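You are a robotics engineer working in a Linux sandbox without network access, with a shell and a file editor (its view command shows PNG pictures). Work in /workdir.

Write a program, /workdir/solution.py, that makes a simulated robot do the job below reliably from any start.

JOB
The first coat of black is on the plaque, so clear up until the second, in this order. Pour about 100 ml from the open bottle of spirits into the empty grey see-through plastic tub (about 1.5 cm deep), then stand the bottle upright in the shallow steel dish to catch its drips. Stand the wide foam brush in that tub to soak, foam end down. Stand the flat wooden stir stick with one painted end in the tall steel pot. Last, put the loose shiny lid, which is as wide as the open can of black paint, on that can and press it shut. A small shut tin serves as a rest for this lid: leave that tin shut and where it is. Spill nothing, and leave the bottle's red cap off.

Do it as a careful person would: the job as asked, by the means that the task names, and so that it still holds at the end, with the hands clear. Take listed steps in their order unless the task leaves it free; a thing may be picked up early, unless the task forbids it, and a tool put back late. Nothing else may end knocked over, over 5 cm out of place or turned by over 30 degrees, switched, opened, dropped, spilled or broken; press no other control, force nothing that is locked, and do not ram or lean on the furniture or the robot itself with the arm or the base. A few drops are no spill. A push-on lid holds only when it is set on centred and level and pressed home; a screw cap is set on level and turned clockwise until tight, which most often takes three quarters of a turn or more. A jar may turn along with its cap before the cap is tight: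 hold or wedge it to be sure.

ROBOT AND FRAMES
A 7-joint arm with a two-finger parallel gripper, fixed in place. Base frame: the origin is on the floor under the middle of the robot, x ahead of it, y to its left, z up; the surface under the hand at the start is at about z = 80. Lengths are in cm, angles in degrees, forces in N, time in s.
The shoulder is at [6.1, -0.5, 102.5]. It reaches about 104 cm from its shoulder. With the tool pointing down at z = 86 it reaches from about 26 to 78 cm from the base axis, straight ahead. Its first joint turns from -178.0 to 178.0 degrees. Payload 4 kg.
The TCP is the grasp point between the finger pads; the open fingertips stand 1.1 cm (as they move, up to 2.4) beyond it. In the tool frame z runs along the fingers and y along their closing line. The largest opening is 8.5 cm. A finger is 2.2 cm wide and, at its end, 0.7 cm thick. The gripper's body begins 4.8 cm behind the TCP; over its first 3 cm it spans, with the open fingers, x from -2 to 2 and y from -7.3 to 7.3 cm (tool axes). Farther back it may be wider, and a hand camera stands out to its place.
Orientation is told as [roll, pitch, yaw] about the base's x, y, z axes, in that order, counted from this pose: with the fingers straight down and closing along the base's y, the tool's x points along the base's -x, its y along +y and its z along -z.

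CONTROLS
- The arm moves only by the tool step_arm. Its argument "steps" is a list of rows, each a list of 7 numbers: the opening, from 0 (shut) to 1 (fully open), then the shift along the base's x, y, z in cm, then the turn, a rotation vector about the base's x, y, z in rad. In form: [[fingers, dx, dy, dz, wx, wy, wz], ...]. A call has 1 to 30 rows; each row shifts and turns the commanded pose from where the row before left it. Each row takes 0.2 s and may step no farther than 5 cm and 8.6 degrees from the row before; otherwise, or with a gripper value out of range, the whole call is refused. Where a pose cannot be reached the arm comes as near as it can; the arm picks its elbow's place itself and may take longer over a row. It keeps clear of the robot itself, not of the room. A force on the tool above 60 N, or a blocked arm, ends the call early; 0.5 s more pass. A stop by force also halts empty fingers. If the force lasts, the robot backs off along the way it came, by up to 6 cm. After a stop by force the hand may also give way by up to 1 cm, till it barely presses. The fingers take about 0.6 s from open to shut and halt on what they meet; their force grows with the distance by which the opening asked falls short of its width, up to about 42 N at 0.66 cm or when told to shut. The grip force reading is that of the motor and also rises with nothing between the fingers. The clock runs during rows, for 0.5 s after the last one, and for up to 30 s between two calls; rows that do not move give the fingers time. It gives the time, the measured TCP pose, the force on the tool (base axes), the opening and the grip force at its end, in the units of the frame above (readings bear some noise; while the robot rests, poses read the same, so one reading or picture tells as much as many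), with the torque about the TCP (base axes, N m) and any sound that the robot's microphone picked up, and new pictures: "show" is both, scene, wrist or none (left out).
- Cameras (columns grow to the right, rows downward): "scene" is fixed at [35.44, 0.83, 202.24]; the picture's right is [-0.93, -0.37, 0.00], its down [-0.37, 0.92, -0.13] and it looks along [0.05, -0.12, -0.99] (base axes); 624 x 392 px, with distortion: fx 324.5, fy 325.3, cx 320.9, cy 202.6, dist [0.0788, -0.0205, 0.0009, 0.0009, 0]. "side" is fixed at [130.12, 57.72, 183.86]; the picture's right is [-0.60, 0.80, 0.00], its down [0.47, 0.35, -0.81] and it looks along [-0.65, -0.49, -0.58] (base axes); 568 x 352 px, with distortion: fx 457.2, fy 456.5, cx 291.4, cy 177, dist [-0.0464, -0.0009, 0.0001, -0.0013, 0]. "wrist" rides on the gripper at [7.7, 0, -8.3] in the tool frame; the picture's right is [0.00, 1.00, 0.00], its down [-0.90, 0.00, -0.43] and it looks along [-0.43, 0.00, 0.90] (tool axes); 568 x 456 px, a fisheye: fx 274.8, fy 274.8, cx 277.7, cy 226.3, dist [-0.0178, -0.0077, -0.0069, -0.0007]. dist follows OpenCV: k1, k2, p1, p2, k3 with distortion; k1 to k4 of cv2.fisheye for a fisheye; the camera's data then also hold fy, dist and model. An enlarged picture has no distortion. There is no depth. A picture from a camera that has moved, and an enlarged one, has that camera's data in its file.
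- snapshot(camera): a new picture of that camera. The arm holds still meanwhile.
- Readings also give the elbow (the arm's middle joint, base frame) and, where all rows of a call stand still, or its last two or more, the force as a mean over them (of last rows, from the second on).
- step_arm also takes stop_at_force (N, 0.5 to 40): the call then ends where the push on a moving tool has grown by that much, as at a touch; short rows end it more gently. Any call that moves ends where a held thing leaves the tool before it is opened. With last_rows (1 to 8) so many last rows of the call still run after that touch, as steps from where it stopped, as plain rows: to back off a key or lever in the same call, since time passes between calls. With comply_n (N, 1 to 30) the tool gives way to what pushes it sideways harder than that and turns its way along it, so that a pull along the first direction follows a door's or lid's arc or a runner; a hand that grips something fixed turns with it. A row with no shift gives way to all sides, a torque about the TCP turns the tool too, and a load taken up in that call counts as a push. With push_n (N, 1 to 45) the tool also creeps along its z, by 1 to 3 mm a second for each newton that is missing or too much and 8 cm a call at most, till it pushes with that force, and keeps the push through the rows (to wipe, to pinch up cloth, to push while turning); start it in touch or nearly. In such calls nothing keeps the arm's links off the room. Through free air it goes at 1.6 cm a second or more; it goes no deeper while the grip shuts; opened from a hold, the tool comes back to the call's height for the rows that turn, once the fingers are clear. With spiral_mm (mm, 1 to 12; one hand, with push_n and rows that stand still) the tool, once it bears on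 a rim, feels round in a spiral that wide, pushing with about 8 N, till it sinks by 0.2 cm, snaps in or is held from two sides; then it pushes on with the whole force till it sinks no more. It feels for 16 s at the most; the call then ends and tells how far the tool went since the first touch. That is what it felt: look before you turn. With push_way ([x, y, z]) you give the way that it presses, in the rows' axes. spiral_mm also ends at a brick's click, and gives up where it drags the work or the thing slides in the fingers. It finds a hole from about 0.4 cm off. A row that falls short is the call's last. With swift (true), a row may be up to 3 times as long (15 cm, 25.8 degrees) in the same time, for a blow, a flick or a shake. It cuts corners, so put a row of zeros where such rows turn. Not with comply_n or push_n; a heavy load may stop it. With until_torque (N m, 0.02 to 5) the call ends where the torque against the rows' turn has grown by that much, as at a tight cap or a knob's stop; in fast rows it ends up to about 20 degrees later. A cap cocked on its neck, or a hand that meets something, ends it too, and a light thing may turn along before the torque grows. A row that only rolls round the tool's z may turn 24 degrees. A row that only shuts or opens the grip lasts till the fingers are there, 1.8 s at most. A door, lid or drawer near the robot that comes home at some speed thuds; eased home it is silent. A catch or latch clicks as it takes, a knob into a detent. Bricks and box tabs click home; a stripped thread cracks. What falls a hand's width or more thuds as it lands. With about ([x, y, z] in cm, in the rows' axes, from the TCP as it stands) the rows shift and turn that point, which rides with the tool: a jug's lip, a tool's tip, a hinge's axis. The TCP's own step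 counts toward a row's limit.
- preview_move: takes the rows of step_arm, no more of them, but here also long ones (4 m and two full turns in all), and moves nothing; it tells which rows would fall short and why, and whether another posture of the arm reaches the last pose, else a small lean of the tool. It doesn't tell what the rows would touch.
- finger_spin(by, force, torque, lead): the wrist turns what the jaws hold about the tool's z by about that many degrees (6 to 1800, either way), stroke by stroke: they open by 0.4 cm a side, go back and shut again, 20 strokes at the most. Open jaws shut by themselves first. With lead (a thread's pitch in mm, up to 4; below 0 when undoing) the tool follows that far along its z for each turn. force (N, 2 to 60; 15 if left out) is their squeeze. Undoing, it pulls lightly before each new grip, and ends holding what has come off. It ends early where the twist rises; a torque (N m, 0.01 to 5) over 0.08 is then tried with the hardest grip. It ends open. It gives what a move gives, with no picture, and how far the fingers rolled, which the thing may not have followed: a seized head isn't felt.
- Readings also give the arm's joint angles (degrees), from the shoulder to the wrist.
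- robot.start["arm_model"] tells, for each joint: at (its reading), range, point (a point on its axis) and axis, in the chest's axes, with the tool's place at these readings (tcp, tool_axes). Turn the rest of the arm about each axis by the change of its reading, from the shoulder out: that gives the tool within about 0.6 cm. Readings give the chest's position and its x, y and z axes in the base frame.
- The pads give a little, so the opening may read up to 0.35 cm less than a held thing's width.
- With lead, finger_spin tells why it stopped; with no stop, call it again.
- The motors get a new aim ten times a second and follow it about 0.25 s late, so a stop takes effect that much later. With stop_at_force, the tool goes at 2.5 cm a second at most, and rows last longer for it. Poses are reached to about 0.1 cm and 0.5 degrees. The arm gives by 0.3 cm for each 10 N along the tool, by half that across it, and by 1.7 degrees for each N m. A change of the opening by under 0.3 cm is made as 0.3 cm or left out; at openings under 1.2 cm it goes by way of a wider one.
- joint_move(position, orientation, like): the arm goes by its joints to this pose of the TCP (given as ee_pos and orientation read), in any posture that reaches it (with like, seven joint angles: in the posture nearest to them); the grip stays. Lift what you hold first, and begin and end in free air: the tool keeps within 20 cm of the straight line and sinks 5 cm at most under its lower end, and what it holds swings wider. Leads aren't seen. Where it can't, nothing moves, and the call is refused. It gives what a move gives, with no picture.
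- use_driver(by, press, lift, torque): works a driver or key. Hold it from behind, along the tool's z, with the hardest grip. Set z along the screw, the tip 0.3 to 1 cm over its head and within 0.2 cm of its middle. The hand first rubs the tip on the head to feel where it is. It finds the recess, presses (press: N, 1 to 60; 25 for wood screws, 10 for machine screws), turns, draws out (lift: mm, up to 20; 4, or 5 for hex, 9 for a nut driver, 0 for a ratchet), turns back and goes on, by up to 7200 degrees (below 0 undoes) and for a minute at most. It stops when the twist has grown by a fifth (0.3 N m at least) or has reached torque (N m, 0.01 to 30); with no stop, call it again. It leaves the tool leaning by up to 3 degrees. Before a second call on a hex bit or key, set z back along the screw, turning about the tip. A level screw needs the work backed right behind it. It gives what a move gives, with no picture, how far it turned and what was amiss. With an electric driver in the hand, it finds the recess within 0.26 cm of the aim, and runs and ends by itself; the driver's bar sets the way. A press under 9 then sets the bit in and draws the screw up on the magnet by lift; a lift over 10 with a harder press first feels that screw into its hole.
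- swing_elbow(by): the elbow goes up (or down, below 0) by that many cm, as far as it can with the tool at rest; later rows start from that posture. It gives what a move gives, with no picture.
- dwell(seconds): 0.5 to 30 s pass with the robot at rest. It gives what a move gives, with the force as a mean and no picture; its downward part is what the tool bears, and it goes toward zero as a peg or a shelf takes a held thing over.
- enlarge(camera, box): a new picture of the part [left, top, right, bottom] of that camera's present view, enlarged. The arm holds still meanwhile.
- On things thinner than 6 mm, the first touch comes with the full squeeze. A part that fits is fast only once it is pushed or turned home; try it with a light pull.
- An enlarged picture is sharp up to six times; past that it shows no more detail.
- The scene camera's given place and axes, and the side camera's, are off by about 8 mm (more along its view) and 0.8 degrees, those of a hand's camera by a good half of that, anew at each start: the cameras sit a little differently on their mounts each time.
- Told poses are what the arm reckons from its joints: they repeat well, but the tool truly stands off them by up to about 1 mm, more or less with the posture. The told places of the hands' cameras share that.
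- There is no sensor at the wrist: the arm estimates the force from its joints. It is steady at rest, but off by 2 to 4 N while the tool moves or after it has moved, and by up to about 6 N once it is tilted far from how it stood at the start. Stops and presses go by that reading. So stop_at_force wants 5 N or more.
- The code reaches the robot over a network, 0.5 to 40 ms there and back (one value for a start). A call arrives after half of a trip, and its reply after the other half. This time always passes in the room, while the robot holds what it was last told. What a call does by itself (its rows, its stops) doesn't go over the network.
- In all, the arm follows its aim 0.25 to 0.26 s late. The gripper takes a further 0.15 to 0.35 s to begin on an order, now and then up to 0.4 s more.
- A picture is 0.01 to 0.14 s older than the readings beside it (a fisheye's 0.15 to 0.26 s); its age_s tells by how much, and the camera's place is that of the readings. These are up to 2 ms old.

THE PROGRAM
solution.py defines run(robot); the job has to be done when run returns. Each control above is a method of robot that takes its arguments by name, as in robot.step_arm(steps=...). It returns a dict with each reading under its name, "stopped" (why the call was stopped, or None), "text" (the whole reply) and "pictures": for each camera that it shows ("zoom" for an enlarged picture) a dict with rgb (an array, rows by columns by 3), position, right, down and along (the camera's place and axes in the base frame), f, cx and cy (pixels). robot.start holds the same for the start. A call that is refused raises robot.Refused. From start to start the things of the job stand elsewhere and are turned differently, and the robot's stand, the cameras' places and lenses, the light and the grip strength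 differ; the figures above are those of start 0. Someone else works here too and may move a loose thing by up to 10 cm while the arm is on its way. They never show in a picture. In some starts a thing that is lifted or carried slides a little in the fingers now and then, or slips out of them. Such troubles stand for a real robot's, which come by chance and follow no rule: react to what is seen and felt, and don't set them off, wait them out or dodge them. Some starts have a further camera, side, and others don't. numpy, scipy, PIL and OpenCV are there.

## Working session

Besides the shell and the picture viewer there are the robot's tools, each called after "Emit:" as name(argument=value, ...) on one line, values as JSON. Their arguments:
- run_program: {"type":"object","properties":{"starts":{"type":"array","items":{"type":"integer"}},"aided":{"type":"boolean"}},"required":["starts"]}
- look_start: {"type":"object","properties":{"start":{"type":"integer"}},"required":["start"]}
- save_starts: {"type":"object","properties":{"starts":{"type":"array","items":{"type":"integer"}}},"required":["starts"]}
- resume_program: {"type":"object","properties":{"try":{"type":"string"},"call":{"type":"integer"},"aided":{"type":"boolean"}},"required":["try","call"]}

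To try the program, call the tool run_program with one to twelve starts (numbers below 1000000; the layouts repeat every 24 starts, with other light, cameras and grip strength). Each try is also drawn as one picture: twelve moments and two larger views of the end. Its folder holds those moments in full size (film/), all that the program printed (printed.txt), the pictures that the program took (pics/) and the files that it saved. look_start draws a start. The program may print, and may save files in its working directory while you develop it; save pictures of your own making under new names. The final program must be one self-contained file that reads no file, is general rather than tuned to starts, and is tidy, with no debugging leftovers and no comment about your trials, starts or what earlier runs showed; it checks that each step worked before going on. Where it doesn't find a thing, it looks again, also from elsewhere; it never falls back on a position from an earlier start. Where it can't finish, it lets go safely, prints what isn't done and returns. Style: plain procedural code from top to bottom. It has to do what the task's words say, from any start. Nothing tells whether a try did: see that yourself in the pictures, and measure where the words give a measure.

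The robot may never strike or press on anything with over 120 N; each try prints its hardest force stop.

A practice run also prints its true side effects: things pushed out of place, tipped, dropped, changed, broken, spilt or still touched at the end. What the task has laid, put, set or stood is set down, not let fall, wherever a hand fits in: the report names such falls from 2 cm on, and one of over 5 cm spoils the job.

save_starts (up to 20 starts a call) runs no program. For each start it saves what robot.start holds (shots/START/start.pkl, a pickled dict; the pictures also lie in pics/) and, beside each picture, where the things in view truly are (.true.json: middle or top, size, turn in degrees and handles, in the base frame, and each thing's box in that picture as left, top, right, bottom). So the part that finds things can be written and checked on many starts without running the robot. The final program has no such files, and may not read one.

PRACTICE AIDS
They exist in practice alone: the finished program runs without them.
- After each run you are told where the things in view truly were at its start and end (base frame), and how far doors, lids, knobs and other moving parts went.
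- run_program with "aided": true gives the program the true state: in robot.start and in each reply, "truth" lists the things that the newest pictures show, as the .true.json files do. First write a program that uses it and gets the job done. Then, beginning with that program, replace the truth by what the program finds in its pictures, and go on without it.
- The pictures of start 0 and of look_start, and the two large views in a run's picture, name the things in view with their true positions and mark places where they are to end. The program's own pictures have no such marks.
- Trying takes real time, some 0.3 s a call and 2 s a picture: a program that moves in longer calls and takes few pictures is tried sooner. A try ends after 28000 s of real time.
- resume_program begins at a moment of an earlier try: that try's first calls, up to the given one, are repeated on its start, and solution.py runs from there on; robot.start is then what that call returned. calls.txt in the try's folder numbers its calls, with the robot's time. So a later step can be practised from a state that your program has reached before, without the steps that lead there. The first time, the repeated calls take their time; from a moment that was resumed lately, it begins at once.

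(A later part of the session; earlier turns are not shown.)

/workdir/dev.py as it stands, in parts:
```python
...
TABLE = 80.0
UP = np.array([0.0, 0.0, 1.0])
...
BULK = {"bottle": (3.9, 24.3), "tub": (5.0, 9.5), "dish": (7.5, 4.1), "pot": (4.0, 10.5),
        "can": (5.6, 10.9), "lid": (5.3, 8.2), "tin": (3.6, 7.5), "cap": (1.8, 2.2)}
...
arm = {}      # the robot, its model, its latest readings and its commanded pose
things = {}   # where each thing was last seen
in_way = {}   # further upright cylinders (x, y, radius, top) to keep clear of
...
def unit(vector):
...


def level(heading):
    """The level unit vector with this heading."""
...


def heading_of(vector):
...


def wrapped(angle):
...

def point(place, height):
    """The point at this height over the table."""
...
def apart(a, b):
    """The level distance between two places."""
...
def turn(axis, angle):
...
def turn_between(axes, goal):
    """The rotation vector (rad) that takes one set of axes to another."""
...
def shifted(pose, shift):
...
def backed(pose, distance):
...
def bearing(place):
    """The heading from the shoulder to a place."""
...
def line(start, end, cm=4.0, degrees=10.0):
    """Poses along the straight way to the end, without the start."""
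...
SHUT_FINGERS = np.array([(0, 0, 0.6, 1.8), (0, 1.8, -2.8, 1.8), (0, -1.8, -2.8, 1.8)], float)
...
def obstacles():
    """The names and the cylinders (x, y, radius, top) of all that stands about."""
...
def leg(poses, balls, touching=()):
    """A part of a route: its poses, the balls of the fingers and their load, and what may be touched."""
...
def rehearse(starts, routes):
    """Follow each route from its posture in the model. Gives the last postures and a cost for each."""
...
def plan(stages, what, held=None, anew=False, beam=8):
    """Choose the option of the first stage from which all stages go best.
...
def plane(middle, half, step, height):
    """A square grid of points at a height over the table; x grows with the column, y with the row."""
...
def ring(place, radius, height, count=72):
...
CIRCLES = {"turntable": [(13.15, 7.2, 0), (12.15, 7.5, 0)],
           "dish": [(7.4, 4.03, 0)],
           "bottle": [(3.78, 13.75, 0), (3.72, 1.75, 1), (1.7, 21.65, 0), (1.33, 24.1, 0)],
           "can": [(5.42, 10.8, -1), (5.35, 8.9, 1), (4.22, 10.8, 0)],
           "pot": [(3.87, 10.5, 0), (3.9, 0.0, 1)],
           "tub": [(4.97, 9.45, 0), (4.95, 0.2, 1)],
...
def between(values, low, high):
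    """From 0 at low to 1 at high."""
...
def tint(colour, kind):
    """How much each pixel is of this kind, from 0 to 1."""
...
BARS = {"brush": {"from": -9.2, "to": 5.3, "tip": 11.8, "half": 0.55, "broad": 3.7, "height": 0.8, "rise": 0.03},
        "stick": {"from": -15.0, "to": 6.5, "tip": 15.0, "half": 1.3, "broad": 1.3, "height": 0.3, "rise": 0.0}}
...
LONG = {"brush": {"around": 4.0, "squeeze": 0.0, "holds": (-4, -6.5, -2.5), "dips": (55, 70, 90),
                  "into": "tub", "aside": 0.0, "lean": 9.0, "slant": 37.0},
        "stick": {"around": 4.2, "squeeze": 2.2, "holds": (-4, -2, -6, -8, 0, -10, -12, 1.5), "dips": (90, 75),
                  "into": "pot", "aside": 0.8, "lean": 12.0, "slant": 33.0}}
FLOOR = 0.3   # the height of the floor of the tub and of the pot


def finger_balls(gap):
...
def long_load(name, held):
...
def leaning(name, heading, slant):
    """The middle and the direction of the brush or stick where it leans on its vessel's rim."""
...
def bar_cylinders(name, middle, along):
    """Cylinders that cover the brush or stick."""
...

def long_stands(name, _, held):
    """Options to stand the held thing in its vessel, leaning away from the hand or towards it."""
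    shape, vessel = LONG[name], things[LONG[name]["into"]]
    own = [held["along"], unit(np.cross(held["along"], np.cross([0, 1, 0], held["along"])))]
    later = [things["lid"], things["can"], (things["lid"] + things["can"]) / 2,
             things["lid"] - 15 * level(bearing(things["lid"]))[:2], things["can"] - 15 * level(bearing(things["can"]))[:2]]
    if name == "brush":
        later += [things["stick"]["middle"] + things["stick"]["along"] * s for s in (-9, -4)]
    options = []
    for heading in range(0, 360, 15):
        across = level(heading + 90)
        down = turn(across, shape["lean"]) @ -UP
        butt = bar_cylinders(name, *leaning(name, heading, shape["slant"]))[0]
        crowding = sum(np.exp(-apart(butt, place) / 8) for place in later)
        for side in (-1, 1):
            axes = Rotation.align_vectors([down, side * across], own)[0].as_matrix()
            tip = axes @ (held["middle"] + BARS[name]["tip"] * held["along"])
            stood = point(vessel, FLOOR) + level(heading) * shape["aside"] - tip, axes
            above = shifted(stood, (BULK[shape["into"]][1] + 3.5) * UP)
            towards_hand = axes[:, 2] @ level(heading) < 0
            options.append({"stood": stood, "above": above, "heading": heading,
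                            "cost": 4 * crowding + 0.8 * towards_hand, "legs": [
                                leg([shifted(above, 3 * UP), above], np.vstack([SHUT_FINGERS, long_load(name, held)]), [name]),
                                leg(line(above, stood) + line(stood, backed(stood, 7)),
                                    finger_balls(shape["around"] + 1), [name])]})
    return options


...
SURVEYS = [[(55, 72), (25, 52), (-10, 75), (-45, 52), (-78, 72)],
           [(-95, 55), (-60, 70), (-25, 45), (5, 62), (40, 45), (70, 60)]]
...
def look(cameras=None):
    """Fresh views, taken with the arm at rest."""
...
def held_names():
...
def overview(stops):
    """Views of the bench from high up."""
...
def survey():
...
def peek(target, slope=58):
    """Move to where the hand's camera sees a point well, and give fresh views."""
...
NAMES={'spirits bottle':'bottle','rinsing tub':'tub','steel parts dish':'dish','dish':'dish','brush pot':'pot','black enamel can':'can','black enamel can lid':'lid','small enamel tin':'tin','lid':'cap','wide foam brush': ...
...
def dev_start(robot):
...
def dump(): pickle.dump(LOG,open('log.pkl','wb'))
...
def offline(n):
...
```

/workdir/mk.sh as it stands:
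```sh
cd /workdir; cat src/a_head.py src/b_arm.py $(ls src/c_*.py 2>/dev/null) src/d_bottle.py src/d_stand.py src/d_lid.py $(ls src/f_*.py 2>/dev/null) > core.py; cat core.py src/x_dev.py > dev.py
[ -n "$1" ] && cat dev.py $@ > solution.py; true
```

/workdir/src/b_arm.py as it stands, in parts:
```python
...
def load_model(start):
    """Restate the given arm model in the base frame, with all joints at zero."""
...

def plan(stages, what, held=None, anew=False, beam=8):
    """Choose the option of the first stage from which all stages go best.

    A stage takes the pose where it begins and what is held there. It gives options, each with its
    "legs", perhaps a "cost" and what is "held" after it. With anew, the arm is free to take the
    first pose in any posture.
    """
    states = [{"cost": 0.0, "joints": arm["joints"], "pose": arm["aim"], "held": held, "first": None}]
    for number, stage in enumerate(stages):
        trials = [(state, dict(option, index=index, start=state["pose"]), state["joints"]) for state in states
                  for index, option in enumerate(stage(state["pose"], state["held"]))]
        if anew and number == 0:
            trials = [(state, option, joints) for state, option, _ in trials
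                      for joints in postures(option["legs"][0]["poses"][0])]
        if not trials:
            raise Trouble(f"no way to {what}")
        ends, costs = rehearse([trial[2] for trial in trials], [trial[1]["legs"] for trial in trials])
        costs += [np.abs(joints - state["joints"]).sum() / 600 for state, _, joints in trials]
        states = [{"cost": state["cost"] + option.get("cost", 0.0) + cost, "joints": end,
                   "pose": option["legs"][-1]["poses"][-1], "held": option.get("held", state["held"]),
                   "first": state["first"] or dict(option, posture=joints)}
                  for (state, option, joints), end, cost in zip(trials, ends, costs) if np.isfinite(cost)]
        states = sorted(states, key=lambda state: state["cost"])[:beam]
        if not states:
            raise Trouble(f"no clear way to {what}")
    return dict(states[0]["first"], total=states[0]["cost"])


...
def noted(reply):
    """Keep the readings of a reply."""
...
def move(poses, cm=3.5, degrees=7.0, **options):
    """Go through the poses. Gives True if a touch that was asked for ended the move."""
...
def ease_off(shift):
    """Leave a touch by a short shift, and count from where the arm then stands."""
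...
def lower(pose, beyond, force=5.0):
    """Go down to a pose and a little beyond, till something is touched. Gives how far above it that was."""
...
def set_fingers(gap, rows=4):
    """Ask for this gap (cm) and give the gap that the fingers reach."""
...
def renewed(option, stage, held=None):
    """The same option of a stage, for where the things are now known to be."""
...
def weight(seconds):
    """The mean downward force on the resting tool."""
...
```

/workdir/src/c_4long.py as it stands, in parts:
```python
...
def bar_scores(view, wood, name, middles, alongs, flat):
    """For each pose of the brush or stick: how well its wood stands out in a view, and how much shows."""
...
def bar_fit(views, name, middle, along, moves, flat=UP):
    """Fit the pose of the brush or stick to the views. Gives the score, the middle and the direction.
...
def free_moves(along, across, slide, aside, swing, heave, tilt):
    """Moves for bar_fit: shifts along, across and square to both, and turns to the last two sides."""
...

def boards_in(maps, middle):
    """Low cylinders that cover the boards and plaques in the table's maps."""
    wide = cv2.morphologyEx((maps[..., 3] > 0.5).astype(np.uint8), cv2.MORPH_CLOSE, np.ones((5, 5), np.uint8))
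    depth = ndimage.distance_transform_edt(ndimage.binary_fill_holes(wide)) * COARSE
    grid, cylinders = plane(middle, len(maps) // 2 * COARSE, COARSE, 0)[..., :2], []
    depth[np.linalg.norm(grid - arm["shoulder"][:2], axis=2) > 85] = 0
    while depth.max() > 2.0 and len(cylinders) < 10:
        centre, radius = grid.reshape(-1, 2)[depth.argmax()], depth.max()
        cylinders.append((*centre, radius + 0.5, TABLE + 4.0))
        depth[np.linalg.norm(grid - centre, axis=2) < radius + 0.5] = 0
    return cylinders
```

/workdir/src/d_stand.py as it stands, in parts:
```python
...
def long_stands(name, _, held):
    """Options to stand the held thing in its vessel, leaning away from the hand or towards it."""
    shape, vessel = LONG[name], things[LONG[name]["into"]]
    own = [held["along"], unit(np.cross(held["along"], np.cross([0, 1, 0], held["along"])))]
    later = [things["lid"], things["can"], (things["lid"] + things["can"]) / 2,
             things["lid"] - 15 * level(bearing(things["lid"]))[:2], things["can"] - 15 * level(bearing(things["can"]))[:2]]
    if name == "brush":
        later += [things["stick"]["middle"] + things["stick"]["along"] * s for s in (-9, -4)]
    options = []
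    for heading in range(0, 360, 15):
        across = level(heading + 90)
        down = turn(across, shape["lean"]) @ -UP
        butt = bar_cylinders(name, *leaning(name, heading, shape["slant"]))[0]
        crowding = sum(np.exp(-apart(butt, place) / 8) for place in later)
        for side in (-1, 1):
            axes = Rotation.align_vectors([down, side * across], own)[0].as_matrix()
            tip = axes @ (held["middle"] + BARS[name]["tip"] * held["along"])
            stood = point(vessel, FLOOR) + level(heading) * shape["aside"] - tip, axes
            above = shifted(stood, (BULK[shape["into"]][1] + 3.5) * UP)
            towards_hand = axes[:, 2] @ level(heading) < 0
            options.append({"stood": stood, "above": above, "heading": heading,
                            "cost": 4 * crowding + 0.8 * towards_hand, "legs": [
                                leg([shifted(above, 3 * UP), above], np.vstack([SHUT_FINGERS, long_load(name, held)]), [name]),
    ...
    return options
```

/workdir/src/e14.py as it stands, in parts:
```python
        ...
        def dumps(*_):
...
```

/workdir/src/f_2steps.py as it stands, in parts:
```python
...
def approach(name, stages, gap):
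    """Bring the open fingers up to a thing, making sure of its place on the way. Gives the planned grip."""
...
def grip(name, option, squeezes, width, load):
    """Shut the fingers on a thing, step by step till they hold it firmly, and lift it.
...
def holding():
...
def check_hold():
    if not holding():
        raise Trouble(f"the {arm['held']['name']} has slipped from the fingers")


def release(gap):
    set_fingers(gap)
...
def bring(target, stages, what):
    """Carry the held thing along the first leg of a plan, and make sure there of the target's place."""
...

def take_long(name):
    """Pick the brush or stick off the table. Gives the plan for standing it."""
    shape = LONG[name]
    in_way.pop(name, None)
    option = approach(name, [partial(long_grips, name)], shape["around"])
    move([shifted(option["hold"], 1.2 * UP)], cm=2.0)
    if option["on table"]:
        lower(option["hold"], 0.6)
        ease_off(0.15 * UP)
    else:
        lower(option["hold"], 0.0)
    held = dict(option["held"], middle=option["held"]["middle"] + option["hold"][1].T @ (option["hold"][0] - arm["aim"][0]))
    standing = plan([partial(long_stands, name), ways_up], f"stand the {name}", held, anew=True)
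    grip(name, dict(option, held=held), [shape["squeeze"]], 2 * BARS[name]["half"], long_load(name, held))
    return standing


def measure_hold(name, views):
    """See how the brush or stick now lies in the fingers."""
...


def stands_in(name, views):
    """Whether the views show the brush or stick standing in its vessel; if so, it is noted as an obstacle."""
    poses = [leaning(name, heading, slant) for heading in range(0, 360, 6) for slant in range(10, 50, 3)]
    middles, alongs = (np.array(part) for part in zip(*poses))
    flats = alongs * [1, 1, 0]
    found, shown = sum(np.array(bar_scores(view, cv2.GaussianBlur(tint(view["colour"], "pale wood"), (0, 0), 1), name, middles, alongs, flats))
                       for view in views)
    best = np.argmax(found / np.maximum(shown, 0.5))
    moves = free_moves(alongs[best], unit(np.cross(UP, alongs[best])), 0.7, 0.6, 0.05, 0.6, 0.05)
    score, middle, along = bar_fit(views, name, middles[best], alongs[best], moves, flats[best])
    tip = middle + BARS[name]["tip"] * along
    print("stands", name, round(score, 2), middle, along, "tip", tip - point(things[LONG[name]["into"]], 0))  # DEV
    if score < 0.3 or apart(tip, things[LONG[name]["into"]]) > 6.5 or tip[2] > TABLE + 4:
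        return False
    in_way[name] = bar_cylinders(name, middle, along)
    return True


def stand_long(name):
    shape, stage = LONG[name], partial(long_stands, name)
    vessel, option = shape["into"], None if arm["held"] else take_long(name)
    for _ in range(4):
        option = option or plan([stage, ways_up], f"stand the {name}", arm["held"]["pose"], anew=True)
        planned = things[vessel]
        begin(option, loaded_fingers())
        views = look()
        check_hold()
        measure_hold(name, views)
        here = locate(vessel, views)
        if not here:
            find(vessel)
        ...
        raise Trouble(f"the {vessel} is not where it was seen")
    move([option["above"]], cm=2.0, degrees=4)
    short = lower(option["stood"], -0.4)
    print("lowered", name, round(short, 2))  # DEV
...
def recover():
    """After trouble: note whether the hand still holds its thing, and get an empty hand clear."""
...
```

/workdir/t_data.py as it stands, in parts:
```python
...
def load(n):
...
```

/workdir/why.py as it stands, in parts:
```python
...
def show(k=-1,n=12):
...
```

```bash
cd /workdir && cp -r src src_027 && python - <<'EOF'
import re
p='src/d_stand.py'; s=open(p).read()
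i=s.index('def long_stands')
s=s[:i]+'''def fall_risk(name, poses, held):
    """How much of this way takes the held thing over other things, or out beyond them towards the bench's edge."""
    spots = np.array([(tcp + tool @ held["middle"])[:2] for tcp, tool in poses])
    names, cylinders = obstacles()
    others = cylinders[[other not in ("table", "stand", name, LONG[name]["into"]) for other in names]]
    gaps = np.linalg.norm(spots[:, None] - others[:, :2], axis=2) - others[:, 2]
    places = np.vstack([others[:, :2], things[LONG[name]["into"]], things[name]["middle"][:2]])
    beyond = (spots @ COMPASS.T - (places @ COMPASS.T).max(0)).max(1)
    return float((np.exp(-gaps.min(1).clip(0) / 4) + beyond.clip(0) / 10).sum())


def long_carries(start, end, tip):
    """Ways to carry a thing as it lies till its tip is near the end's, each with the poses that raise it there."""
    least = wrapped(heading_of(end[1][:, 1]) - heading_of(start[1][:, 1]))
    for yaw in [least] + [least - 360 * np.sign(least)] * (abs(least) > 80):
        axes = turn(UP, yaw) @ start[1]
        near = end[0] + end[1] @ tip - axes @ (tip + 8 * unit(tip)) * [1, 1, 0] - axes[2] @ tip * UP + UP, axes
        raising = [(place - tool @ tip, tool) for place, tool
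                   in line(*[(tcp + tool @ tip, tool) for tcp, tool in (near, end)], degrees=12)]
        shift = near[0] - start[0]
        for bulge, rise in ((0, 0), (-14, 0), (14, 0), (0, 12)):
            count = int(max((np.linalg.norm(shift) + abs(bulge) + 2 * rise) / 5, abs(yaw) / 15)) + 1
            bow = bulge * level(heading_of(shift) + 90)
            yield [(start[0] + f * shift + np.sin(np.pi * f) * bow + rise * min(1, 5 * f, 5 - 5 * f) * UP,
                    turn(UP, f * yaw) @ start[1]) for f in np.arange(1, count + 1) / count], raising, rise


def long_stands(name, start, held):
    """Options to stand the held thing in its vessel, leaning away from the hand or towards it."""
    shape, vessel = LONG[name], things[LONG[name]["into"]]
    own = [held["along"], unit(np.cross(held["along"], np.cross([0, 1, 0], held["along"])))]
    tip, balls = held["middle"] + BARS[name]["tip"] * held["along"], np.vstack([SHUT_FINGERS, long_load(name, held)])
    later = [things["lid"], things["can"], (things["lid"] + things["can"]) / 2,
             things["lid"] - 15 * level(bearing(things["lid"]))[:2], things["can"] - 15 * level(bearing(things["can"]))[:2]]
    if name == "brush":
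        later += [things["stick"]["middle"] + things["stick"]["along"] * s for s in (-9, -4)]
    options = []
    for heading in range(0, 360, 20):
        across = level(heading + 90)
        down = turn(across, shape["lean"]) @ -UP
        butt = bar_cylinders(name, *leaning(name, heading, shape["slant"]))[0]
        crowding = sum(np.exp(-apart(butt, place) / 8) for place in later)
        for side in (-1, 1):
            axes = Rotation.align_vectors([down, side * across], own)[0].as_matrix()
            stood = point(vessel, FLOOR) + level(heading) * shape["aside"] - axes @ tip, axes
            above = shifted(stood, (BULK[shape["into"]][1] + 3.0) * UP)
            towards_hand = axes[:, 2] @ level(heading) < 0
            letting_go = leg(line(above, stood) + line(stood, backed(stood, 7)), finger_balls(shape["around"] + 1), [name])
            options += [{"stood": stood, "above": above, "heading": heading,
                         "cost": 4 * crowding + 0.8 * towards_hand + rise / 8 + 0.2 * fall_risk(name, way + raising, held),
                         "legs": [leg(way, balls, [name]), leg(raising, balls, [name, shape["into"]]), letting_go]}
                        for way, raising, rise in long_carries(start, above, tip)]
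    return options
'''
s=s.replace('''FLOOR = 0.3   # the height of the floor of the tub and of the pot
''','''FLOOR = 0.3   # the height of the floor of the tub and of the pot
COMPASS = np.array([level(heading)[:2] for heading in range(0, 360, 10)])
''')
open(p,'w').write(s)
EOF
sh mk.sh
cat > t_40.py <<'EOF'
from why import *
from dev import *
import sys
np.set_printoptions(suppress=True,precision=0,linewidth=160)
def setup(n):
    s,tr=offline(n)
    for k in('brush','stick'):
        t=things[k]; things[k]={'middle':point(t['middle'],BARS[k]['height']),'along':level(t['heading'])}
    if 'clutter' in in_way: in_way['turntable']=in_way.pop('clutter')
    things['bottle']=things['dish']
    return s,tr
if __name__=='__main__':
  for n in eval(sys.argv[1]):
    setup(n); out=f'{n} '
    for name in ('brush','stick'):
      try:
        t0=time.time()
        o=plan([partial(long_grips,name),partial(long_stands,name),ways_up],'x',anew=True)
        out+=f"{name} {o['total']:.1f} dip {np.degrees(np.arcsin(-o['hold'][1][2,2])):.0f} c{o['cost']:.1f} {time.time()-t0:.0f}s "
        q,_=rehearse([o['posture']],[o['legs']]); arm['joints']=q[0]; arm['aim']=o['lifted']
        p=plan([partial(long_stands,name),ways_up],'x',held=o['held']); a=show(-2) if 0 else np.array(dev.WHY[-2]).T; w=a[p['index']]
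        out+=f"-> {p['total']:.1f} c{p['cost']:.1f} risk {fall_risk(name,p['legs'][0]['poses']+p['legs'][1]['poses'],o['held']):.1f} v{p['index']%4} n{len(p['legs'][0]['poses'])} room {w[0]:.1f} slack {w[2]:.0f} ok {np.isfinite(a[:,5]).sum()} | "
        in_way[name]=bar_cylinders(name,*leaning(name,p['heading'],35))
      except Trouble as e: out+=name+' FAIL | '
    print(out,flush=True)
EOF
(python t_40.py "[0]+list(range(2,12))" > /tmp/a.txt 2>&1 & python t_40.py "range(12,24)" > /tmp/b.txt 2>&1; wait; cat /tmp/a.txt /tmp/b.txt)
```

```text
0 brush 10.1 dip 70 c1.2 3s -> 8.0 c3.4 risk 2.2 v2 n10 room 1.7 slack 15 ok 10 | stick 11.3 dip 90 c2.1 3s -> 6.4 c2.0 risk 8.3 v0 n10 room 1.5 slack 22 ok 13 | 
2 brush FAIL | stick 5.2 dip 90 c0.0 4s -> 4.3 c2.0 risk 4.6 v0 n15 room 3.2 slack 26 ok 23 | 
3 brush 10.8 dip 90 c2.7 4s -> 7.5 c3.0 risk 2.1 v2 n16 room 2.0 slack 17 ok 3 | stick 11.2 dip 75 c0.8 4s -> 6.6 c2.5 risk 5.8 v1 n10 room 3.6 slack 18 ok 19 | 
4 brush 18.9 dip 70 c1.4 4s -> 16.2 c4.0 risk 3.2 v1 n6 room 1.2 slack 9 ok 3 | stick 7.1 dip 90 c0.0 5s -> 6.3 c2.1 risk 8.7 v0 n13 room 2.5 slack 17 ok 20 | 
5 brush 12.4 dip 55 c0.6 4s -> 9.9 c2.9 risk 4.1 v2 n12 room 1.8 slack 15 ok 2 | stick 6.6 dip 90 c0.0 4s -> 5.1 c1.5 risk 4.9 v1 n12 room 2.9 slack 20 ok 14 | 
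6 brush 10.1 dip 70 c1.4 4s -> 7.6 c2.7 risk 0.8 v3 n17 room 2.0 slack 16 ok 10 | stick 6.0 dip 90 c0.8 4s -> 3.3 c1.4 risk 1.4 v2 n7 room 4.9 slack 18 ok 32 | 
7 brush 10.1 dip 90 c1.6 5s -> 7.8 c3.0 risk 1.0 v3 n18 room 1.5 slack 20 ok 2 | stick 10.1 dip 75 c1.1 4s -> 7.8 c2.3 risk 4.0 v0 n6 room 4.4 slack 6 ok 22 | 
8 brush 13.2 dip 70 c1.4 3s -> 10.6 c3.5 risk 5.6 v2 n12 room 1.3 slack 10 ok 2 | stick 9.7 dip 75 c0.8 4s -> 6.9 c2.4 risk 6.0 v1 n10 room 2.7 slack 19 ok 17 | 
9 brush 15.2 dip 55 c0.6 3s -> 13.7 c6.5 risk 0.5 v0 n1 room 2.0 slack 13 ok 4 | stick 7.4 dip 75 c1.1 3s -> 5.7 c2.3 risk 8.0 v1 n19 room 4.1 slack 19 ok 14 | 
10 brush FAIL | stick 4.1 dip 90 c0.5 3s -> 3.0 c1.5 risk 6.7 v0 n10 room 4.6 slack 32 ok 36 | 
11 brush 10.7 dip 90 c1.6 2s -> 8.5 c5.1 risk 9.0 v3 n14 room 2.0 slack 17 ok 7 | stick 9.7 dip 75 c0.8 3s -> 8.3 c2.1 risk 4.6 v0 n8 room 2.2 slack 8 ok 12 | 
12 brush FAIL | stick 10.6 dip 90 c0.3 3s -> 9.4 c3.6 risk 17.8 v2 n18 room 2.4 slack 8 ok 3 | 
13 brush FAIL | stick 5.4 dip 90 c0.0 4s -> 4.9 c2.1 risk 0.6 v0 n7 room 2.9 slack 21 ok 12 | 
14 brush FAIL | stick 6.8 dip 75 c1.1 4s -> 4.4 c2.1 risk 1.8 v0 n6 room 3.7 slack 21 ok 29 | 
15 brush FAIL | stick 8.7 dip 75 c1.1 4s -> 6.9 c0.2 risk 0.2 v2 n11 room 4.4 slack 10 ok 8 | 
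16 brush 15.9 dip 90 c2.1 3s -> 12.9 c3.0 risk 0.2 v0 n5 room 2.0 slack 7 ok 4 | stick 8.4 dip 90 c1.8 4s -> 5.6 c1.9 risk 7.8 v0 n12 room 3.6 slack 16 ok 8 | 
17 brush FAIL | stick 7.8 dip 90 c0.9 3s -> 5.8 c2.1 risk 6.4 v2 n12 room 3.3 slack 18 ok 25 | 
18 brush 12.0 dip 90 c1.6 4s -> 10.0 c6.8 risk 14.7 v3 n15 room 2.0 slack 25 ok 8 | stick 9.0 dip 75 c0.8 4s -> 7.2 c4.1 risk 8.1 v3 n14 room 5.7 slack 12 ok 12 | 
19 brush 10.6 dip 90 c1.6 4s -> 8.0 c4.0 risk 0.5 v3 n15 room 2.0 slack 18 ok 9 | stick 6.9 dip 90 c0.0 4s -> 6.0 c2.3 risk 9.9 v1 n13 room 2.4 slack 20 ok 19 | 
20 brush 12.2 dip 90 c1.6 4s -> 9.9 c6.2 risk 5.7 v3 n15 room 2.0 slack 18 ok 5 | stick 5.3 dip 90 c0.8 4s -> 3.6 c1.5 risk 6.1 v0 n11 room 3.3 slack 34 ok 27 | 
21 brush 16.2 dip 55 c0.6 2s -> 14.0 c6.0 risk 0.3 v0 n3 room 2.0 slack 12 ok 2 | stick 10.5 dip 90 c1.3 4s -> 8.2 c5.2 risk 26.0 v2 n23 room 2.5 slack 17 ok 4 | 
22 brush FAIL | stick 9.4 dip 75 c3.0 3s -> 4.4 c1.0 risk 3.5 v0 n8 room 4.6 slack 12 ok 18 | 
23 brush 13.1 dip 90 c1.6 3s -> 10.7 c5.8 risk 0.7 v0 n3 room 1.9 slack 20 ok 4 | stick 7.5 dip 90 c1.9 4s -> 4.2 c1.6 risk 4.0 v1 n10 room 3.1 slack 28 ok 7 | 
```

```bash
cd /workdir && python - <<'EOF'
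p='src/d_stand.py'; s=open(p).read()
i=s.index('def fall_risk'); j=s.index('def long_stands')
s=s[:i]+'''def fall_risk(name, poses, held):
    """How high this way takes the held thing, the more so over other things or out towards the bench's edge."""
    spots = np.array([tcp + tool @ held["middle"] for tcp, tool in poses])
    names, cylinders = obstacles()
    others = cylinders[[other not in ("table", "stand", name, LONG[name]["into"]) for other in names]]
    gaps = np.linalg.norm(spots[:, None, :2] - others[:, :2], axis=2) - others[:, 2]
    places = np.vstack([others[:, :2], things[LONG[name]["into"]], things[name]["middle"][:2]])
    beyond = (spots[:, :2] @ COMPASS.T - (places @ COMPASS.T).max(0)).max(1)
    return float((0.15 + np.exp(-gaps.min(1).clip(0) / 4) + beyond.clip(0) / 10) @ (spots[:, 2] - TABLE) / 20)


def long_carries(start, end, tip):
    """Ways to carry a long thing to the end with its tip kept low, turning it first and raising its butt last."""
    least, shift = wrapped(heading_of(end[1][:, 1]) - heading_of(start[1][:, 1])), end[0] - start[0]
    heights = [(tcp + tool @ tip)[2] for tcp, tool in (start, end)]
    for yaw in [least] + [least - 360 * np.sign(least)] * (abs(least) > 80):
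        spin = turn_between(start[1], turn(UP, -yaw) @ end[1])
        for delay, bulge, rise in ((0.55, 0, 0), (0.55, -14, 0), (0.55, 14, 0), (0.2, 0, 0), (0.4, 0, 12)):
            count = int(max((np.linalg.norm(shift) + abs(bulge) + 2 * rise) / 5, abs(yaw) / 12,
                            np.linalg.norm(spin) / (1 - delay) / 0.25)) + 1
            share = np.arange(1, count + 1)[:, None] / count
            tools = (Rotation.from_rotvec(np.minimum(share / 0.8, 1) * np.radians(yaw) * UP)
                     * Rotation.from_rotvec(between(share, delay, 1) * spin)).as_matrix() @ start[1]
            tcps = start[0] + share * shift + np.sin(np.pi * share) * bulge * level(heading_of(shift) + 90)
            tcps[:, 2] = np.interp(share[:, 0], [0, 0.2, 0.8, 1], np.add(heights, [[0], [rise]]).T.ravel()[[0, 1, 3, 2]]) - tools[:, 2] @ tip
            yield list(zip(tcps, tools))


'''+s[j:]
i=s.index('            options += [{"stood"')
s=s[:i]+'''            options += [{"stood": stood, "above": above, "heading": heading,
                         "cost": 4 * crowding + 0.8 * towards_hand + 0.2 * fall_risk(name, way, held),
                         "legs": [leg(way, balls, [name, shape["into"]]), letting_go]}
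                        for way in long_carries(start, above, tip)]
    return options
'''
s=s.replace('''    heights = [(tcp + tool @ tip)[2] for tcp, tool in (start, end)]
''','''    first, last = [(tcp + tool @ tip)[2] for tcp, tool in (start, end)]
''').replace('np.add(heights, [[0], [rise]]).T.ravel()[[0, 1, 3, 2]]','[first, first + rise, last + rise, last]')
open(p,'w').write(s)
p='t_40.py'; s=open(p).read()
s=s.replace("+p['legs'][1]['poses']","").replace("%4","%5")
open(p,'w').write(s)
EOF
sh mk.sh; (python t_40.py "[0]+list(range(2,12))" > /tmp/a.txt 2>&1 & python t_40.py "range(12,24)" > /tmp/b.txt 2>&1; wait; cat /tmp/a.txt /tmp/b.txt)
```

```text
0 brush 4.0 dip 55 c0.0 2s -> 2.9 c1.7 risk 1.3 v3 n8 room 5.0 slack 25 ok 45 | stick 8.2 dip 75 c2.6 2s -> 2.7 c1.1 risk 4.7 v0 n14 room 4.2 slack 31 ok 50 | 
2 brush 5.5 dip 55 c0.5 2s -> 3.5 c2.2 risk 2.3 v3 n12 room 5.0 slack 28 ok 51 | stick 5.3 dip 75 c0.8 2s -> 3.8 c0.9 risk 3.5 v2 n13 room 3.8 slack 20 ok 30 | 
3 brush 6.9 dip 90 c2.1 2s -> 3.7 c1.7 risk 2.3 v0 n15 room 4.6 slack 26 ok 25 | stick 7.1 dip 90 c1.5 3s -> 4.9 c1.1 risk 4.7 v1 n16 room 4.3 slack 14 ok 8 | 
4 brush 5.4 dip 55 c0.0 2s -> 3.4 c2.0 risk 1.7 v3 n9 room 5.0 slack 28 ok 30 | stick 4.2 dip 90 c0.5 2s -> 3.3 c1.1 risk 5.3 v2 n19 room 3.2 slack 29 ok 19 | 
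5 brush 4.2 dip 55 c0.0 3s -> 2.5 c1.6 risk 1.6 v3 n8 room 5.0 slack 27 ok 48 | stick 4.2 dip 90 c0.0 3s -> 3.8 c1.0 risk 4.7 v2 n15 room 2.9 slack 25 ok 26 | 
6 brush 6.1 dip 70 c0.8 2s -> 4.1 c1.6 risk 2.4 v0 n16 room 4.4 slack 27 ok 50 | stick 5.0 dip 90 c0.8 2s -> 2.2 c0.8 risk 3.1 v2 n13 room 4.6 slack 31 ok 34 | 
7 brush 2.9 dip 55 c0.0 3s -> 2.1 c1.2 risk 1.6 v3 n9 room 5.0 slack 25 ok 31 | stick 6.1 dip 90 c0.8 3s -> 4.1 c1.8 risk 7.8 v2 n19 room 3.4 slack 33 ok 15 | 
8 brush 4.8 dip 55 c0.0 3s -> 3.2 c1.8 risk 1.3 v3 n8 room 5.0 slack 16 ok 34 | stick 6.4 dip 75 c1.7 2s -> 4.1 c1.1 risk 4.8 v2 n15 room 4.7 slack 22 ok 22 | 
9 brush 7.5 dip 55 c0.0 2s -> 6.4 c5.1 risk 1.8 v3 n8 room 5.0 slack 20 ok 25 | stick 3.7 dip 90 c0.0 2s -> 3.1 c0.9 risk 4.0 v2 n14 room 2.9 slack 23 ok 13 | 
10 brush 4.2 dip 70 c0.8 2s -> 2.6 c1.1 risk 2.3 v2 n13 room 4.4 slack 43 ok 43 | stick 2.8 dip 90 c0.5 2s -> 1.7 c0.9 risk 4.1 v2 n15 room 6.0 slack 25 ok 39 | 
11 brush 3.8 dip 55 c0.0 2s -> 2.8 c1.8 risk 1.5 v3 n8 room 5.0 slack 22 ok 41 | stick 6.5 dip 90 c0.5 3s -> 5.3 c1.6 risk 6.8 v0 n19 room 4.2 slack 19 ok 12 | 
12 brush 3.4 dip 70 c1.1 2s -> 1.7 c0.9 risk 1.7 v3 n8 room 5.8 slack 25 ok 25 | stick 2.3 dip 90 c0.5 2s -> 1.4 c0.6 risk 2.9 v2 n14 room 6.8 slack 28 ok 33 | 
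13 brush 3.4 dip 55 c0.0 2s -> 2.7 c1.1 risk 1.8 v3 n8 room 5.0 slack 15 ok 25 | stick 4.2 dip 90 c0.5 3s -> 3.1 c1.0 risk 3.9 v2 n18 room 3.2 slack 26 ok 37 | 
14 brush 5.7 dip 90 c2.1 3s -> 3.0 c1.4 risk 1.5 v3 n8 room 3.3 slack 32 ok 37 | stick 5.0 dip 90 c0.8 4s -> 3.3 c1.2 risk 4.8 v2 n16 room 3.2 slack 37 ok 32 | 
15 brush 4.8 dip 90 c2.1 3s -> 2.2 c0.7 risk 2.1 v0 n13 room 4.6 slack 38 ok 35 | stick 3.2 dip 90 c0.0 2s -> 2.8 c0.6 risk 3.2 v2 n16 room 2.9 slack 28 ok 39 | 
16 brush 6.2 dip 90 c2.1 2s -> 3.1 c1.6 risk 1.8 v0 n13 room 4.0 slack 32 ok 39 | stick 6.8 dip 90 c2.2 3s -> 3.7 c2.0 risk 9.8 v2 n18 room 4.2 slack 35 ok 6 | 
17 brush 9.1 dip 90 c2.2 2s -> 4.7 c2.1 risk 1.3 v3 n8 room 2.6 slack 19 ok 14 | stick 6.1 dip 90 c0.9 4s -> 4.0 c1.1 risk 4.9 v1 n15 room 3.8 slack 23 ok 15 | 
18 brush 4.2 dip 55 c0.0 2s -> 3.4 c2.4 risk 1.8 v3 n8 room 5.0 slack 32 ok 41 | stick 5.1 dip 75 c0.8 3s -> 3.8 c2.2 risk 5.4 v3 n11 room 4.3 slack 19 ok 25 | 
19 brush 7.8 dip 70 c0.8 2s -> 4.3 c2.9 risk 2.7 v1 n13 room 4.4 slack 30 ok 60 | stick 5.4 dip 90 c0.0 2s -> 4.4 c1.4 risk 6.8 v1 n15 room 2.9 slack 22 ok 15 | 
20 brush 6.5 dip 70 c0.8 2s -> 4.9 c3.6 risk 2.3 v0 n13 room 4.4 slack 38 ok 52 | stick 3.5 dip 90 c0.0 2s -> 3.0 c1.1 risk 5.2 v0 n14 room 2.9 slack 38 ok 20 | 
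21 brush 7.0 dip 55 c0.8 2s -> 4.5 c3.3 risk 2.5 v3 n12 room 6.7 slack 22 ok 45 | stick 5.1 dip 90 c0.9 3s -> 2.9 c0.9 risk 4.6 v0 n16 room 4.3 slack 33 ok 40 | 
22 brush 4.1 dip 55 c0.0 2s -> 2.8 c1.5 risk 1.3 v3 n8 room 5.0 slack 25 ok 54 | stick 6.5 dip 75 c2.6 2s -> 2.4 c1.3 risk 6.1 v3 n12 room 5.0 slack 25 ok 29 | 
23 brush 7.1 dip 70 c0.8 2s -> 5.4 c3.1 risk 2.4 v0 n15 room 4.4 slack 28 ok 50 | stick 4.6 dip 90 c1.5 2s -> 1.8 c0.9 risk 3.8 v3 n9 room 5.4 slack 39 ok 25 | 
```

```bash
cd /workdir && python - <<'EOF'
p='src/d_stand.py'; s=open(p).read()
i=s.index('def long_carries'); j=s.index('def long_stands')
s=s[:i]+'''def long_carries(start, end, tip):
    """Ways to carry a long thing to the end with its tip kept low, turning it first and raising its butt last."""
    yaw, shift = wrapped(heading_of(end[1][:, 1]) - heading_of(start[1][:, 1])), end[0] - start[0]
    spin = turn_between(start[1], turn(UP, -yaw) @ end[1])
    first, last = [(tcp + tool @ tip)[2] for tcp, tool in (start, end)]
    for delay, bulge, rise in ((0.55, 0, 0), (0.55, -14, 0), (0.55, 14, 0), (0.2, 0, 0), (0.4, 0, 12)):
        count = int(max((np.linalg.norm(shift) + abs(bulge) + 2 * rise) / 5, abs(yaw) / 12,
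                        np.linalg.norm(spin) / (1 - delay) / 0.25)) + 1
        share = np.arange(1, count + 1)[:, None] / count
        tools = (Rotation.from_rotvec(between(share, 0, 0.8) * np.radians(yaw) * UP)
                 * Rotation.from_rotvec(between(share, delay, 1) * spin)).as_matrix() @ start[1]
        tcps = start[0] + share * shift + np.sin(np.pi * share) * bulge * level(heading_of(shift) + 90)
        tcps[:, 2] = np.interp(share[:, 0], [0, 0.2, 0.8, 1], [first, first + rise, last + rise, last]) - tools[:, 2] @ tip
        yield list(zip(tcps, tools))


'''+s[j:]
s=s.replace("range(0, 360, 20):\n        across","range(0, 360, 15):\n        across")
open(p,'w').write(s)
EOF
sh mk.sh; (python t_40.py "[0]+list(range(2,12))" > /tmp/a.txt 2>&1 & python t_40.py "range(12,24)" > /tmp/b.txt 2>&1; wait; cat /tmp/a.txt /tmp/b.txt | sed 's/dip.\{0,16\}s //g; s/risk.\{0,14\}room/room/g'); python - <<'EOF'
import json,glob
for t in json.load(open(glob.glob('/workdir/shots/20/pics/*scene.true.json')[0]))['things']:
    if 'brush' in t['name'] or 'stick' in t['name']: print(t)
EOF
```

```text
0 brush 4.0 -> 2.9 c1.7 room 5.0 slack 25 ok 44 | stick 8.2 -> 2.7 c1.1 room 4.2 slack 32 ok 57 | 
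2 brush 5.5 -> 3.5 c2.0 room 4.7 slack 27 ok 50 | stick 5.0 -> 3.5 c0.9 room 4.5 slack 17 ok 22 | 
3 brush 6.9 -> 3.7 c1.7 room 4.6 slack 26 ok 14 | stick 7.2 -> 5.1 c1.0 room 3.9 slack 18 ok 10 | 
4 brush 5.4 -> 3.4 c2.0 room 5.0 slack 28 ok 38 | stick 5.4 -> 4.6 c0.9 room 2.3 slack 23 ok 16 | 
5 brush 4.2 -> 2.6 c1.6 room 5.0 slack 26 ok 45 | stick 4.3 -> 3.1 c1.6 room 4.3 slack 31 ok 42 | 
6 brush 6.9 -> 4.8 c1.5 room 4.2 slack 16 ok 48 | stick 4.9 -> 2.2 c0.8 room 4.7 slack 33 ok 39 | 
7 brush 2.9 -> 2.1 c1.2 room 5.0 slack 27 ok 42 | stick 7.3 -> 4.9 c1.3 room 4.3 slack 15 ok 33 | 
8 brush 4.7 -> 3.1 c1.9 room 5.0 slack 17 ok 36 | stick 7.0 -> 5.1 c1.2 room 3.4 slack 20 ok 12 | 
9 brush 7.5 -> 6.4 c5.2 room 5.0 slack 21 ok 32 | stick 3.6 -> 3.0 c0.9 room 2.9 slack 29 ok 18 | 
10 brush 4.2 -> 2.6 c1.1 room 4.4 slack 43 ok 38 | stick 2.8 -> 1.7 c0.9 room 6.0 slack 25 ok 48 | 
11 brush 3.8 -> 2.8 c1.7 room 5.0 slack 22 ok 41 | stick 7.0 -> 5.2 c1.3 room 4.2 slack 14 ok 22 | 
12 brush 3.3 -> 1.6 c0.9 room 6.3 slack 26 ok 25 | stick 2.5 -> 1.5 c0.9 room 5.8 slack 34 ok 47 | 
13 brush 3.5 -> 2.8 c1.1 room 5.0 slack 14 ok 22 | stick 4.4 -> 3.3 c0.9 room 2.7 slack 37 ok 37 | 
14 brush 5.6 -> 3.0 c1.5 room 3.4 slack 37 ok 52 | stick 5.0 -> 3.3 c1.1 room 3.2 slack 39 ok 26 | 
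15 brush 4.8 -> 2.2 c0.7 room 4.3 slack 40 ok 39 | stick 3.1 -> 1.7 c0.6 room 5.7 slack 29 ok 78 | 
16 brush 6.2 -> 3.2 c1.8 room 4.0 slack 32 ok 48 | stick 7.4 -> 4.3 c1.0 room 3.7 slack 18 ok 6 | 
17 brush 9.1 -> 4.6 c2.3 room 2.6 slack 19 ok 19 | stick 5.9 -> 3.7 c1.1 room 4.1 slack 21 ok 15 | 
18 brush 4.2 -> 3.4 c2.4 room 5.0 slack 32 ok 47 | stick 5.0 -> 4.2 c2.3 room 4.0 slack 31 ok 21 | 
19 brush 7.9 -> 4.4 c2.9 room 4.4 slack 30 ok 63 | stick 5.2 -> 4.2 c1.3 room 2.9 slack 25 ok 15 | 
20 brush 6.5 -> 4.9 c3.6 room 4.4 slack 38 ok 57 | stick 3.5 -> 2.4 c1.4 room 5.0 slack 23 ok 40 | 
21 brush 7.1 -> 4.6 c3.1 room 5.0 slack 21 ok 44 | stick 5.1 -> 2.9 c0.9 room 4.3 slack 31 ok 39 | 
22 brush 4.1 -> 2.8 c1.6 room 5.0 slack 25 ok 44 | stick 6.3 -> 2.3 c1.3 room 5.0 slack 30 ok 37 | 
23 brush 7.6 -> 6.2 c5.0 room 5.0 slack 29 ok 50 | stick 4.7 -> 1.8 c0.9 room 4.7 slack 33 ok 38 | 
{'name': 'wide foam brush', 'centre': [56.1, -24.8, 81.8], 'size': [18.5, 6.0, 1.1], 'yaw': -41.0, 'tilt': 154, 'foot_top_z': [78.7, 84.8], 'box': [232, 248, 269, 280]}
{'name': 'stir stick', 'centre': [52.8, 22.3, 80.2], 'size': [30.0, 2.7, 0.4], 'yaw': 88.0, 'tilt': 0, 'foot_top_z': [80.0, 80.4], 'box': [343, 265, 434, 289]}
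{'name': 'brush pot', 'centre': [30.9, -40.2, 85.2], 'size': [8.0, 8.0, 10.5], 'yaw': 109.0, 'tilt': 0, 'foot_top_z': [80.0, 90.5], 'box': [194, 170, 228, 201]}
```

```bash
cd /workdir && python - <<'EOF'
p='src/b_arm.py'; s=open(p).read()
s=s.replace("anew=False, beam=8)","anew=False, beam=12)")
open(p,'w').write(s)
p='src/f_2steps.py'; s=open(p).read()
i=s.index('def take_long'); j=s.index('def measure_hold')
s=s[:i]+'''def take_long(name):
    """Pick the brush or stick off the table."""
    shape = LONG[name]
    in_way.pop(name, None)
    option = approach(name, [partial(long_grips, name), partial(long_stands, name), ways_up], shape["around"])
    move([shifted(option["hold"], 1.2 * UP)], cm=2.0)
    if option["on table"]:
        lower(option["hold"], 0.6)
        ease_off(0.15 * UP)
    else:
        lower(option["hold"], 0.0)
    held = dict(option["held"], middle=option["held"]["middle"] + option["hold"][1].T @ (option["hold"][0] - arm["aim"][0]))
    things[name]["taken"] = True
    grip(name, dict(option, held=held), [shape["squeeze"]], 2 * BARS[name]["half"], long_load(name, held))


'''+s[j:]
i=s.index('def stands_in'); j=s.index('    move([option["above"]], cm=2.0, degrees=4)\n    short')
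s=s[:i]+'''def stands_in(name, views):
    """Whether the views show the brush or stick standing in its vessel; if so, it is noted as an obstacle."""
    vessel = LONG[name]["into"]
    radius, height, _ = CIRCLES[vessel][0]
    mouth = plane(things[vessel], radius, 0.45, height).reshape(-1, 3)
    mouth = mouth[np.linalg.norm(mouth[:, :2] - things[vessel], axis=1) < radius]
    feet = np.vstack([ring(things[vessel], 2.6, FLOOR, 7), point(things[vessel], FLOOR)])
    alongs = (feet[:, None] - mouth).reshape(-1, 3)
    alongs /= np.linalg.norm(alongs, axis=1, keepdims=True)
    middles = np.repeat(feet, len(mouth), 0) - BARS[name]["tip"] * alongs
    score, middle, along = best_bar(views, name, middles, alongs)
    tip = middle + BARS[name]["tip"] * along
    print("stands", name, round(score, 2), middle, along, "tip", tip - point(things[vessel], 0))  # DEV
    if score < 0.4 or apart(tip, things[vessel]) > radius + 1 or tip[2] > TABLE + 4:
        return False
    in_way[name] = bar_cylinders(name, middle, along)
    return True


def stand_long(name):
    shape, stage = LONG[name], partial(long_stands, name)
    vessel = shape["into"]
    if not arm["held"]:
        if "taken" in things[name] and stands_in(name, look()):
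            return
        take_long(name)
    option, views = bring(vessel, [stage, ways_up], f"stand the {name}")
    measure_hold(name, views)
    option = renewed(option, stage, arm["held"]["pose"])
'''+s[j:]
s=s.replace('''    if not holding():
        arm["held"] = None
''','''    if not holding():
        for name in set(held_names()) & set(BARS):
            things[name]["middle"] = point(arm["pose"][0], BARS[name]["height"])
        arm["held"] = None
''')
open(p,'w').write(s)
p='src/c_4long.py'; s=open(p).read()
i=s.index('def boards_in')
s=s[:i]+'''def best_bar(views, name, middles, alongs):
    """Fit the brush or stick to the views, from the likeliest of these poses. Gives what bar_fit gives."""
    flats = alongs * [1, 1, 0] + UP * (np.abs(alongs[:, 2:]) < 0.7) + 1e-3
    found, shown = sum(np.array(bar_scores(view, cv2.GaussianBlur(tint(view["colour"], "pale wood"), (0, 0), 1),
                                           name, middles, alongs, flats)) for view in views)
    best = np.argmax(found / np.maximum(shown, 0.5 * shown.max() + 0.01))
    moves = free_moves(alongs[best], unit(np.cross(flats[best], alongs[best])), 0.7, 0.4, 0.04, 0.4, 0.04)
    return bar_fit(views, name, middles[best], alongs[best], moves, flats[best])


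'''+s[i:]
open(p,'w').write(s)
EOF
cat > src/e17.py <<'EOF'
def vsave(V): return [{k:v for k,v in w.items() if k!='colour'} for w in V]
def run(robot):
    import traceback
    robot=dev_start(robot); D=[]
    rng=np.random.default_rng(int(abs(robot.start['ee_pos'][0])*100))
    try:
        arm.update(robot=robot, held=None, opening=1.0, cameras=["wrist"] + [c for c in ("scene", "side") if c in robot.start["pictures"]])
        load_model(robot.start); noted(robot.start); arm["aim"]=arm["pose"]
        survey()
        for name in ('brush','stick'):
            def rec(tag):
                TR.clear(); V=look(); t=dict(TR)
                for f in (lambda: peek(point(things[LONG[name]['into']],10))[:1], lambda: overview(SURVEYS[0])):
                    try: V+=f()
                    except Trouble as e: print(e)
                t.update(TR); tt=[v for k,v in t.items() if NAMES.get(k)==name]
                print(tag,name,tt,things[LONG[name]['into']])
                D.append(dict(tag=tag,name=name,views=vsave(V),truth=t,things=pickle.loads(pickle.dumps(things)),mounts=dict(mounts))); pickle.dump(D,open('data.pkl','wb'))
            for k in range(4):
                try:
                    if not arm['held']: take_long(name)
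                    if k>=2: break
                    o=plan([partial(long_stands,name),ways_up],'x',arm['held']['pose']); P=o['legs'][0]['poses']
                    f=rng.uniform(.6,1.0); move(P[:int(len(P)*f+.5)],cm=2.5,degrees=5); set_fingers(5); weight(1.5); recover(); move([shifted(arm['aim'],6*UP)])
                    rec(f'drop{f:.2f}')
                    if stands_in(name,look()): break
                except Trouble as e: print(e); recover()
            for k in range(2):
                try: stand_long(name); rec('stood'); break
                except Trouble as e: print(e); recover()
    except Exception: print(traceback.format_exc()[-1500:])
EOF
sh mk.sh src/e17.py
```

```text
(no output)
```

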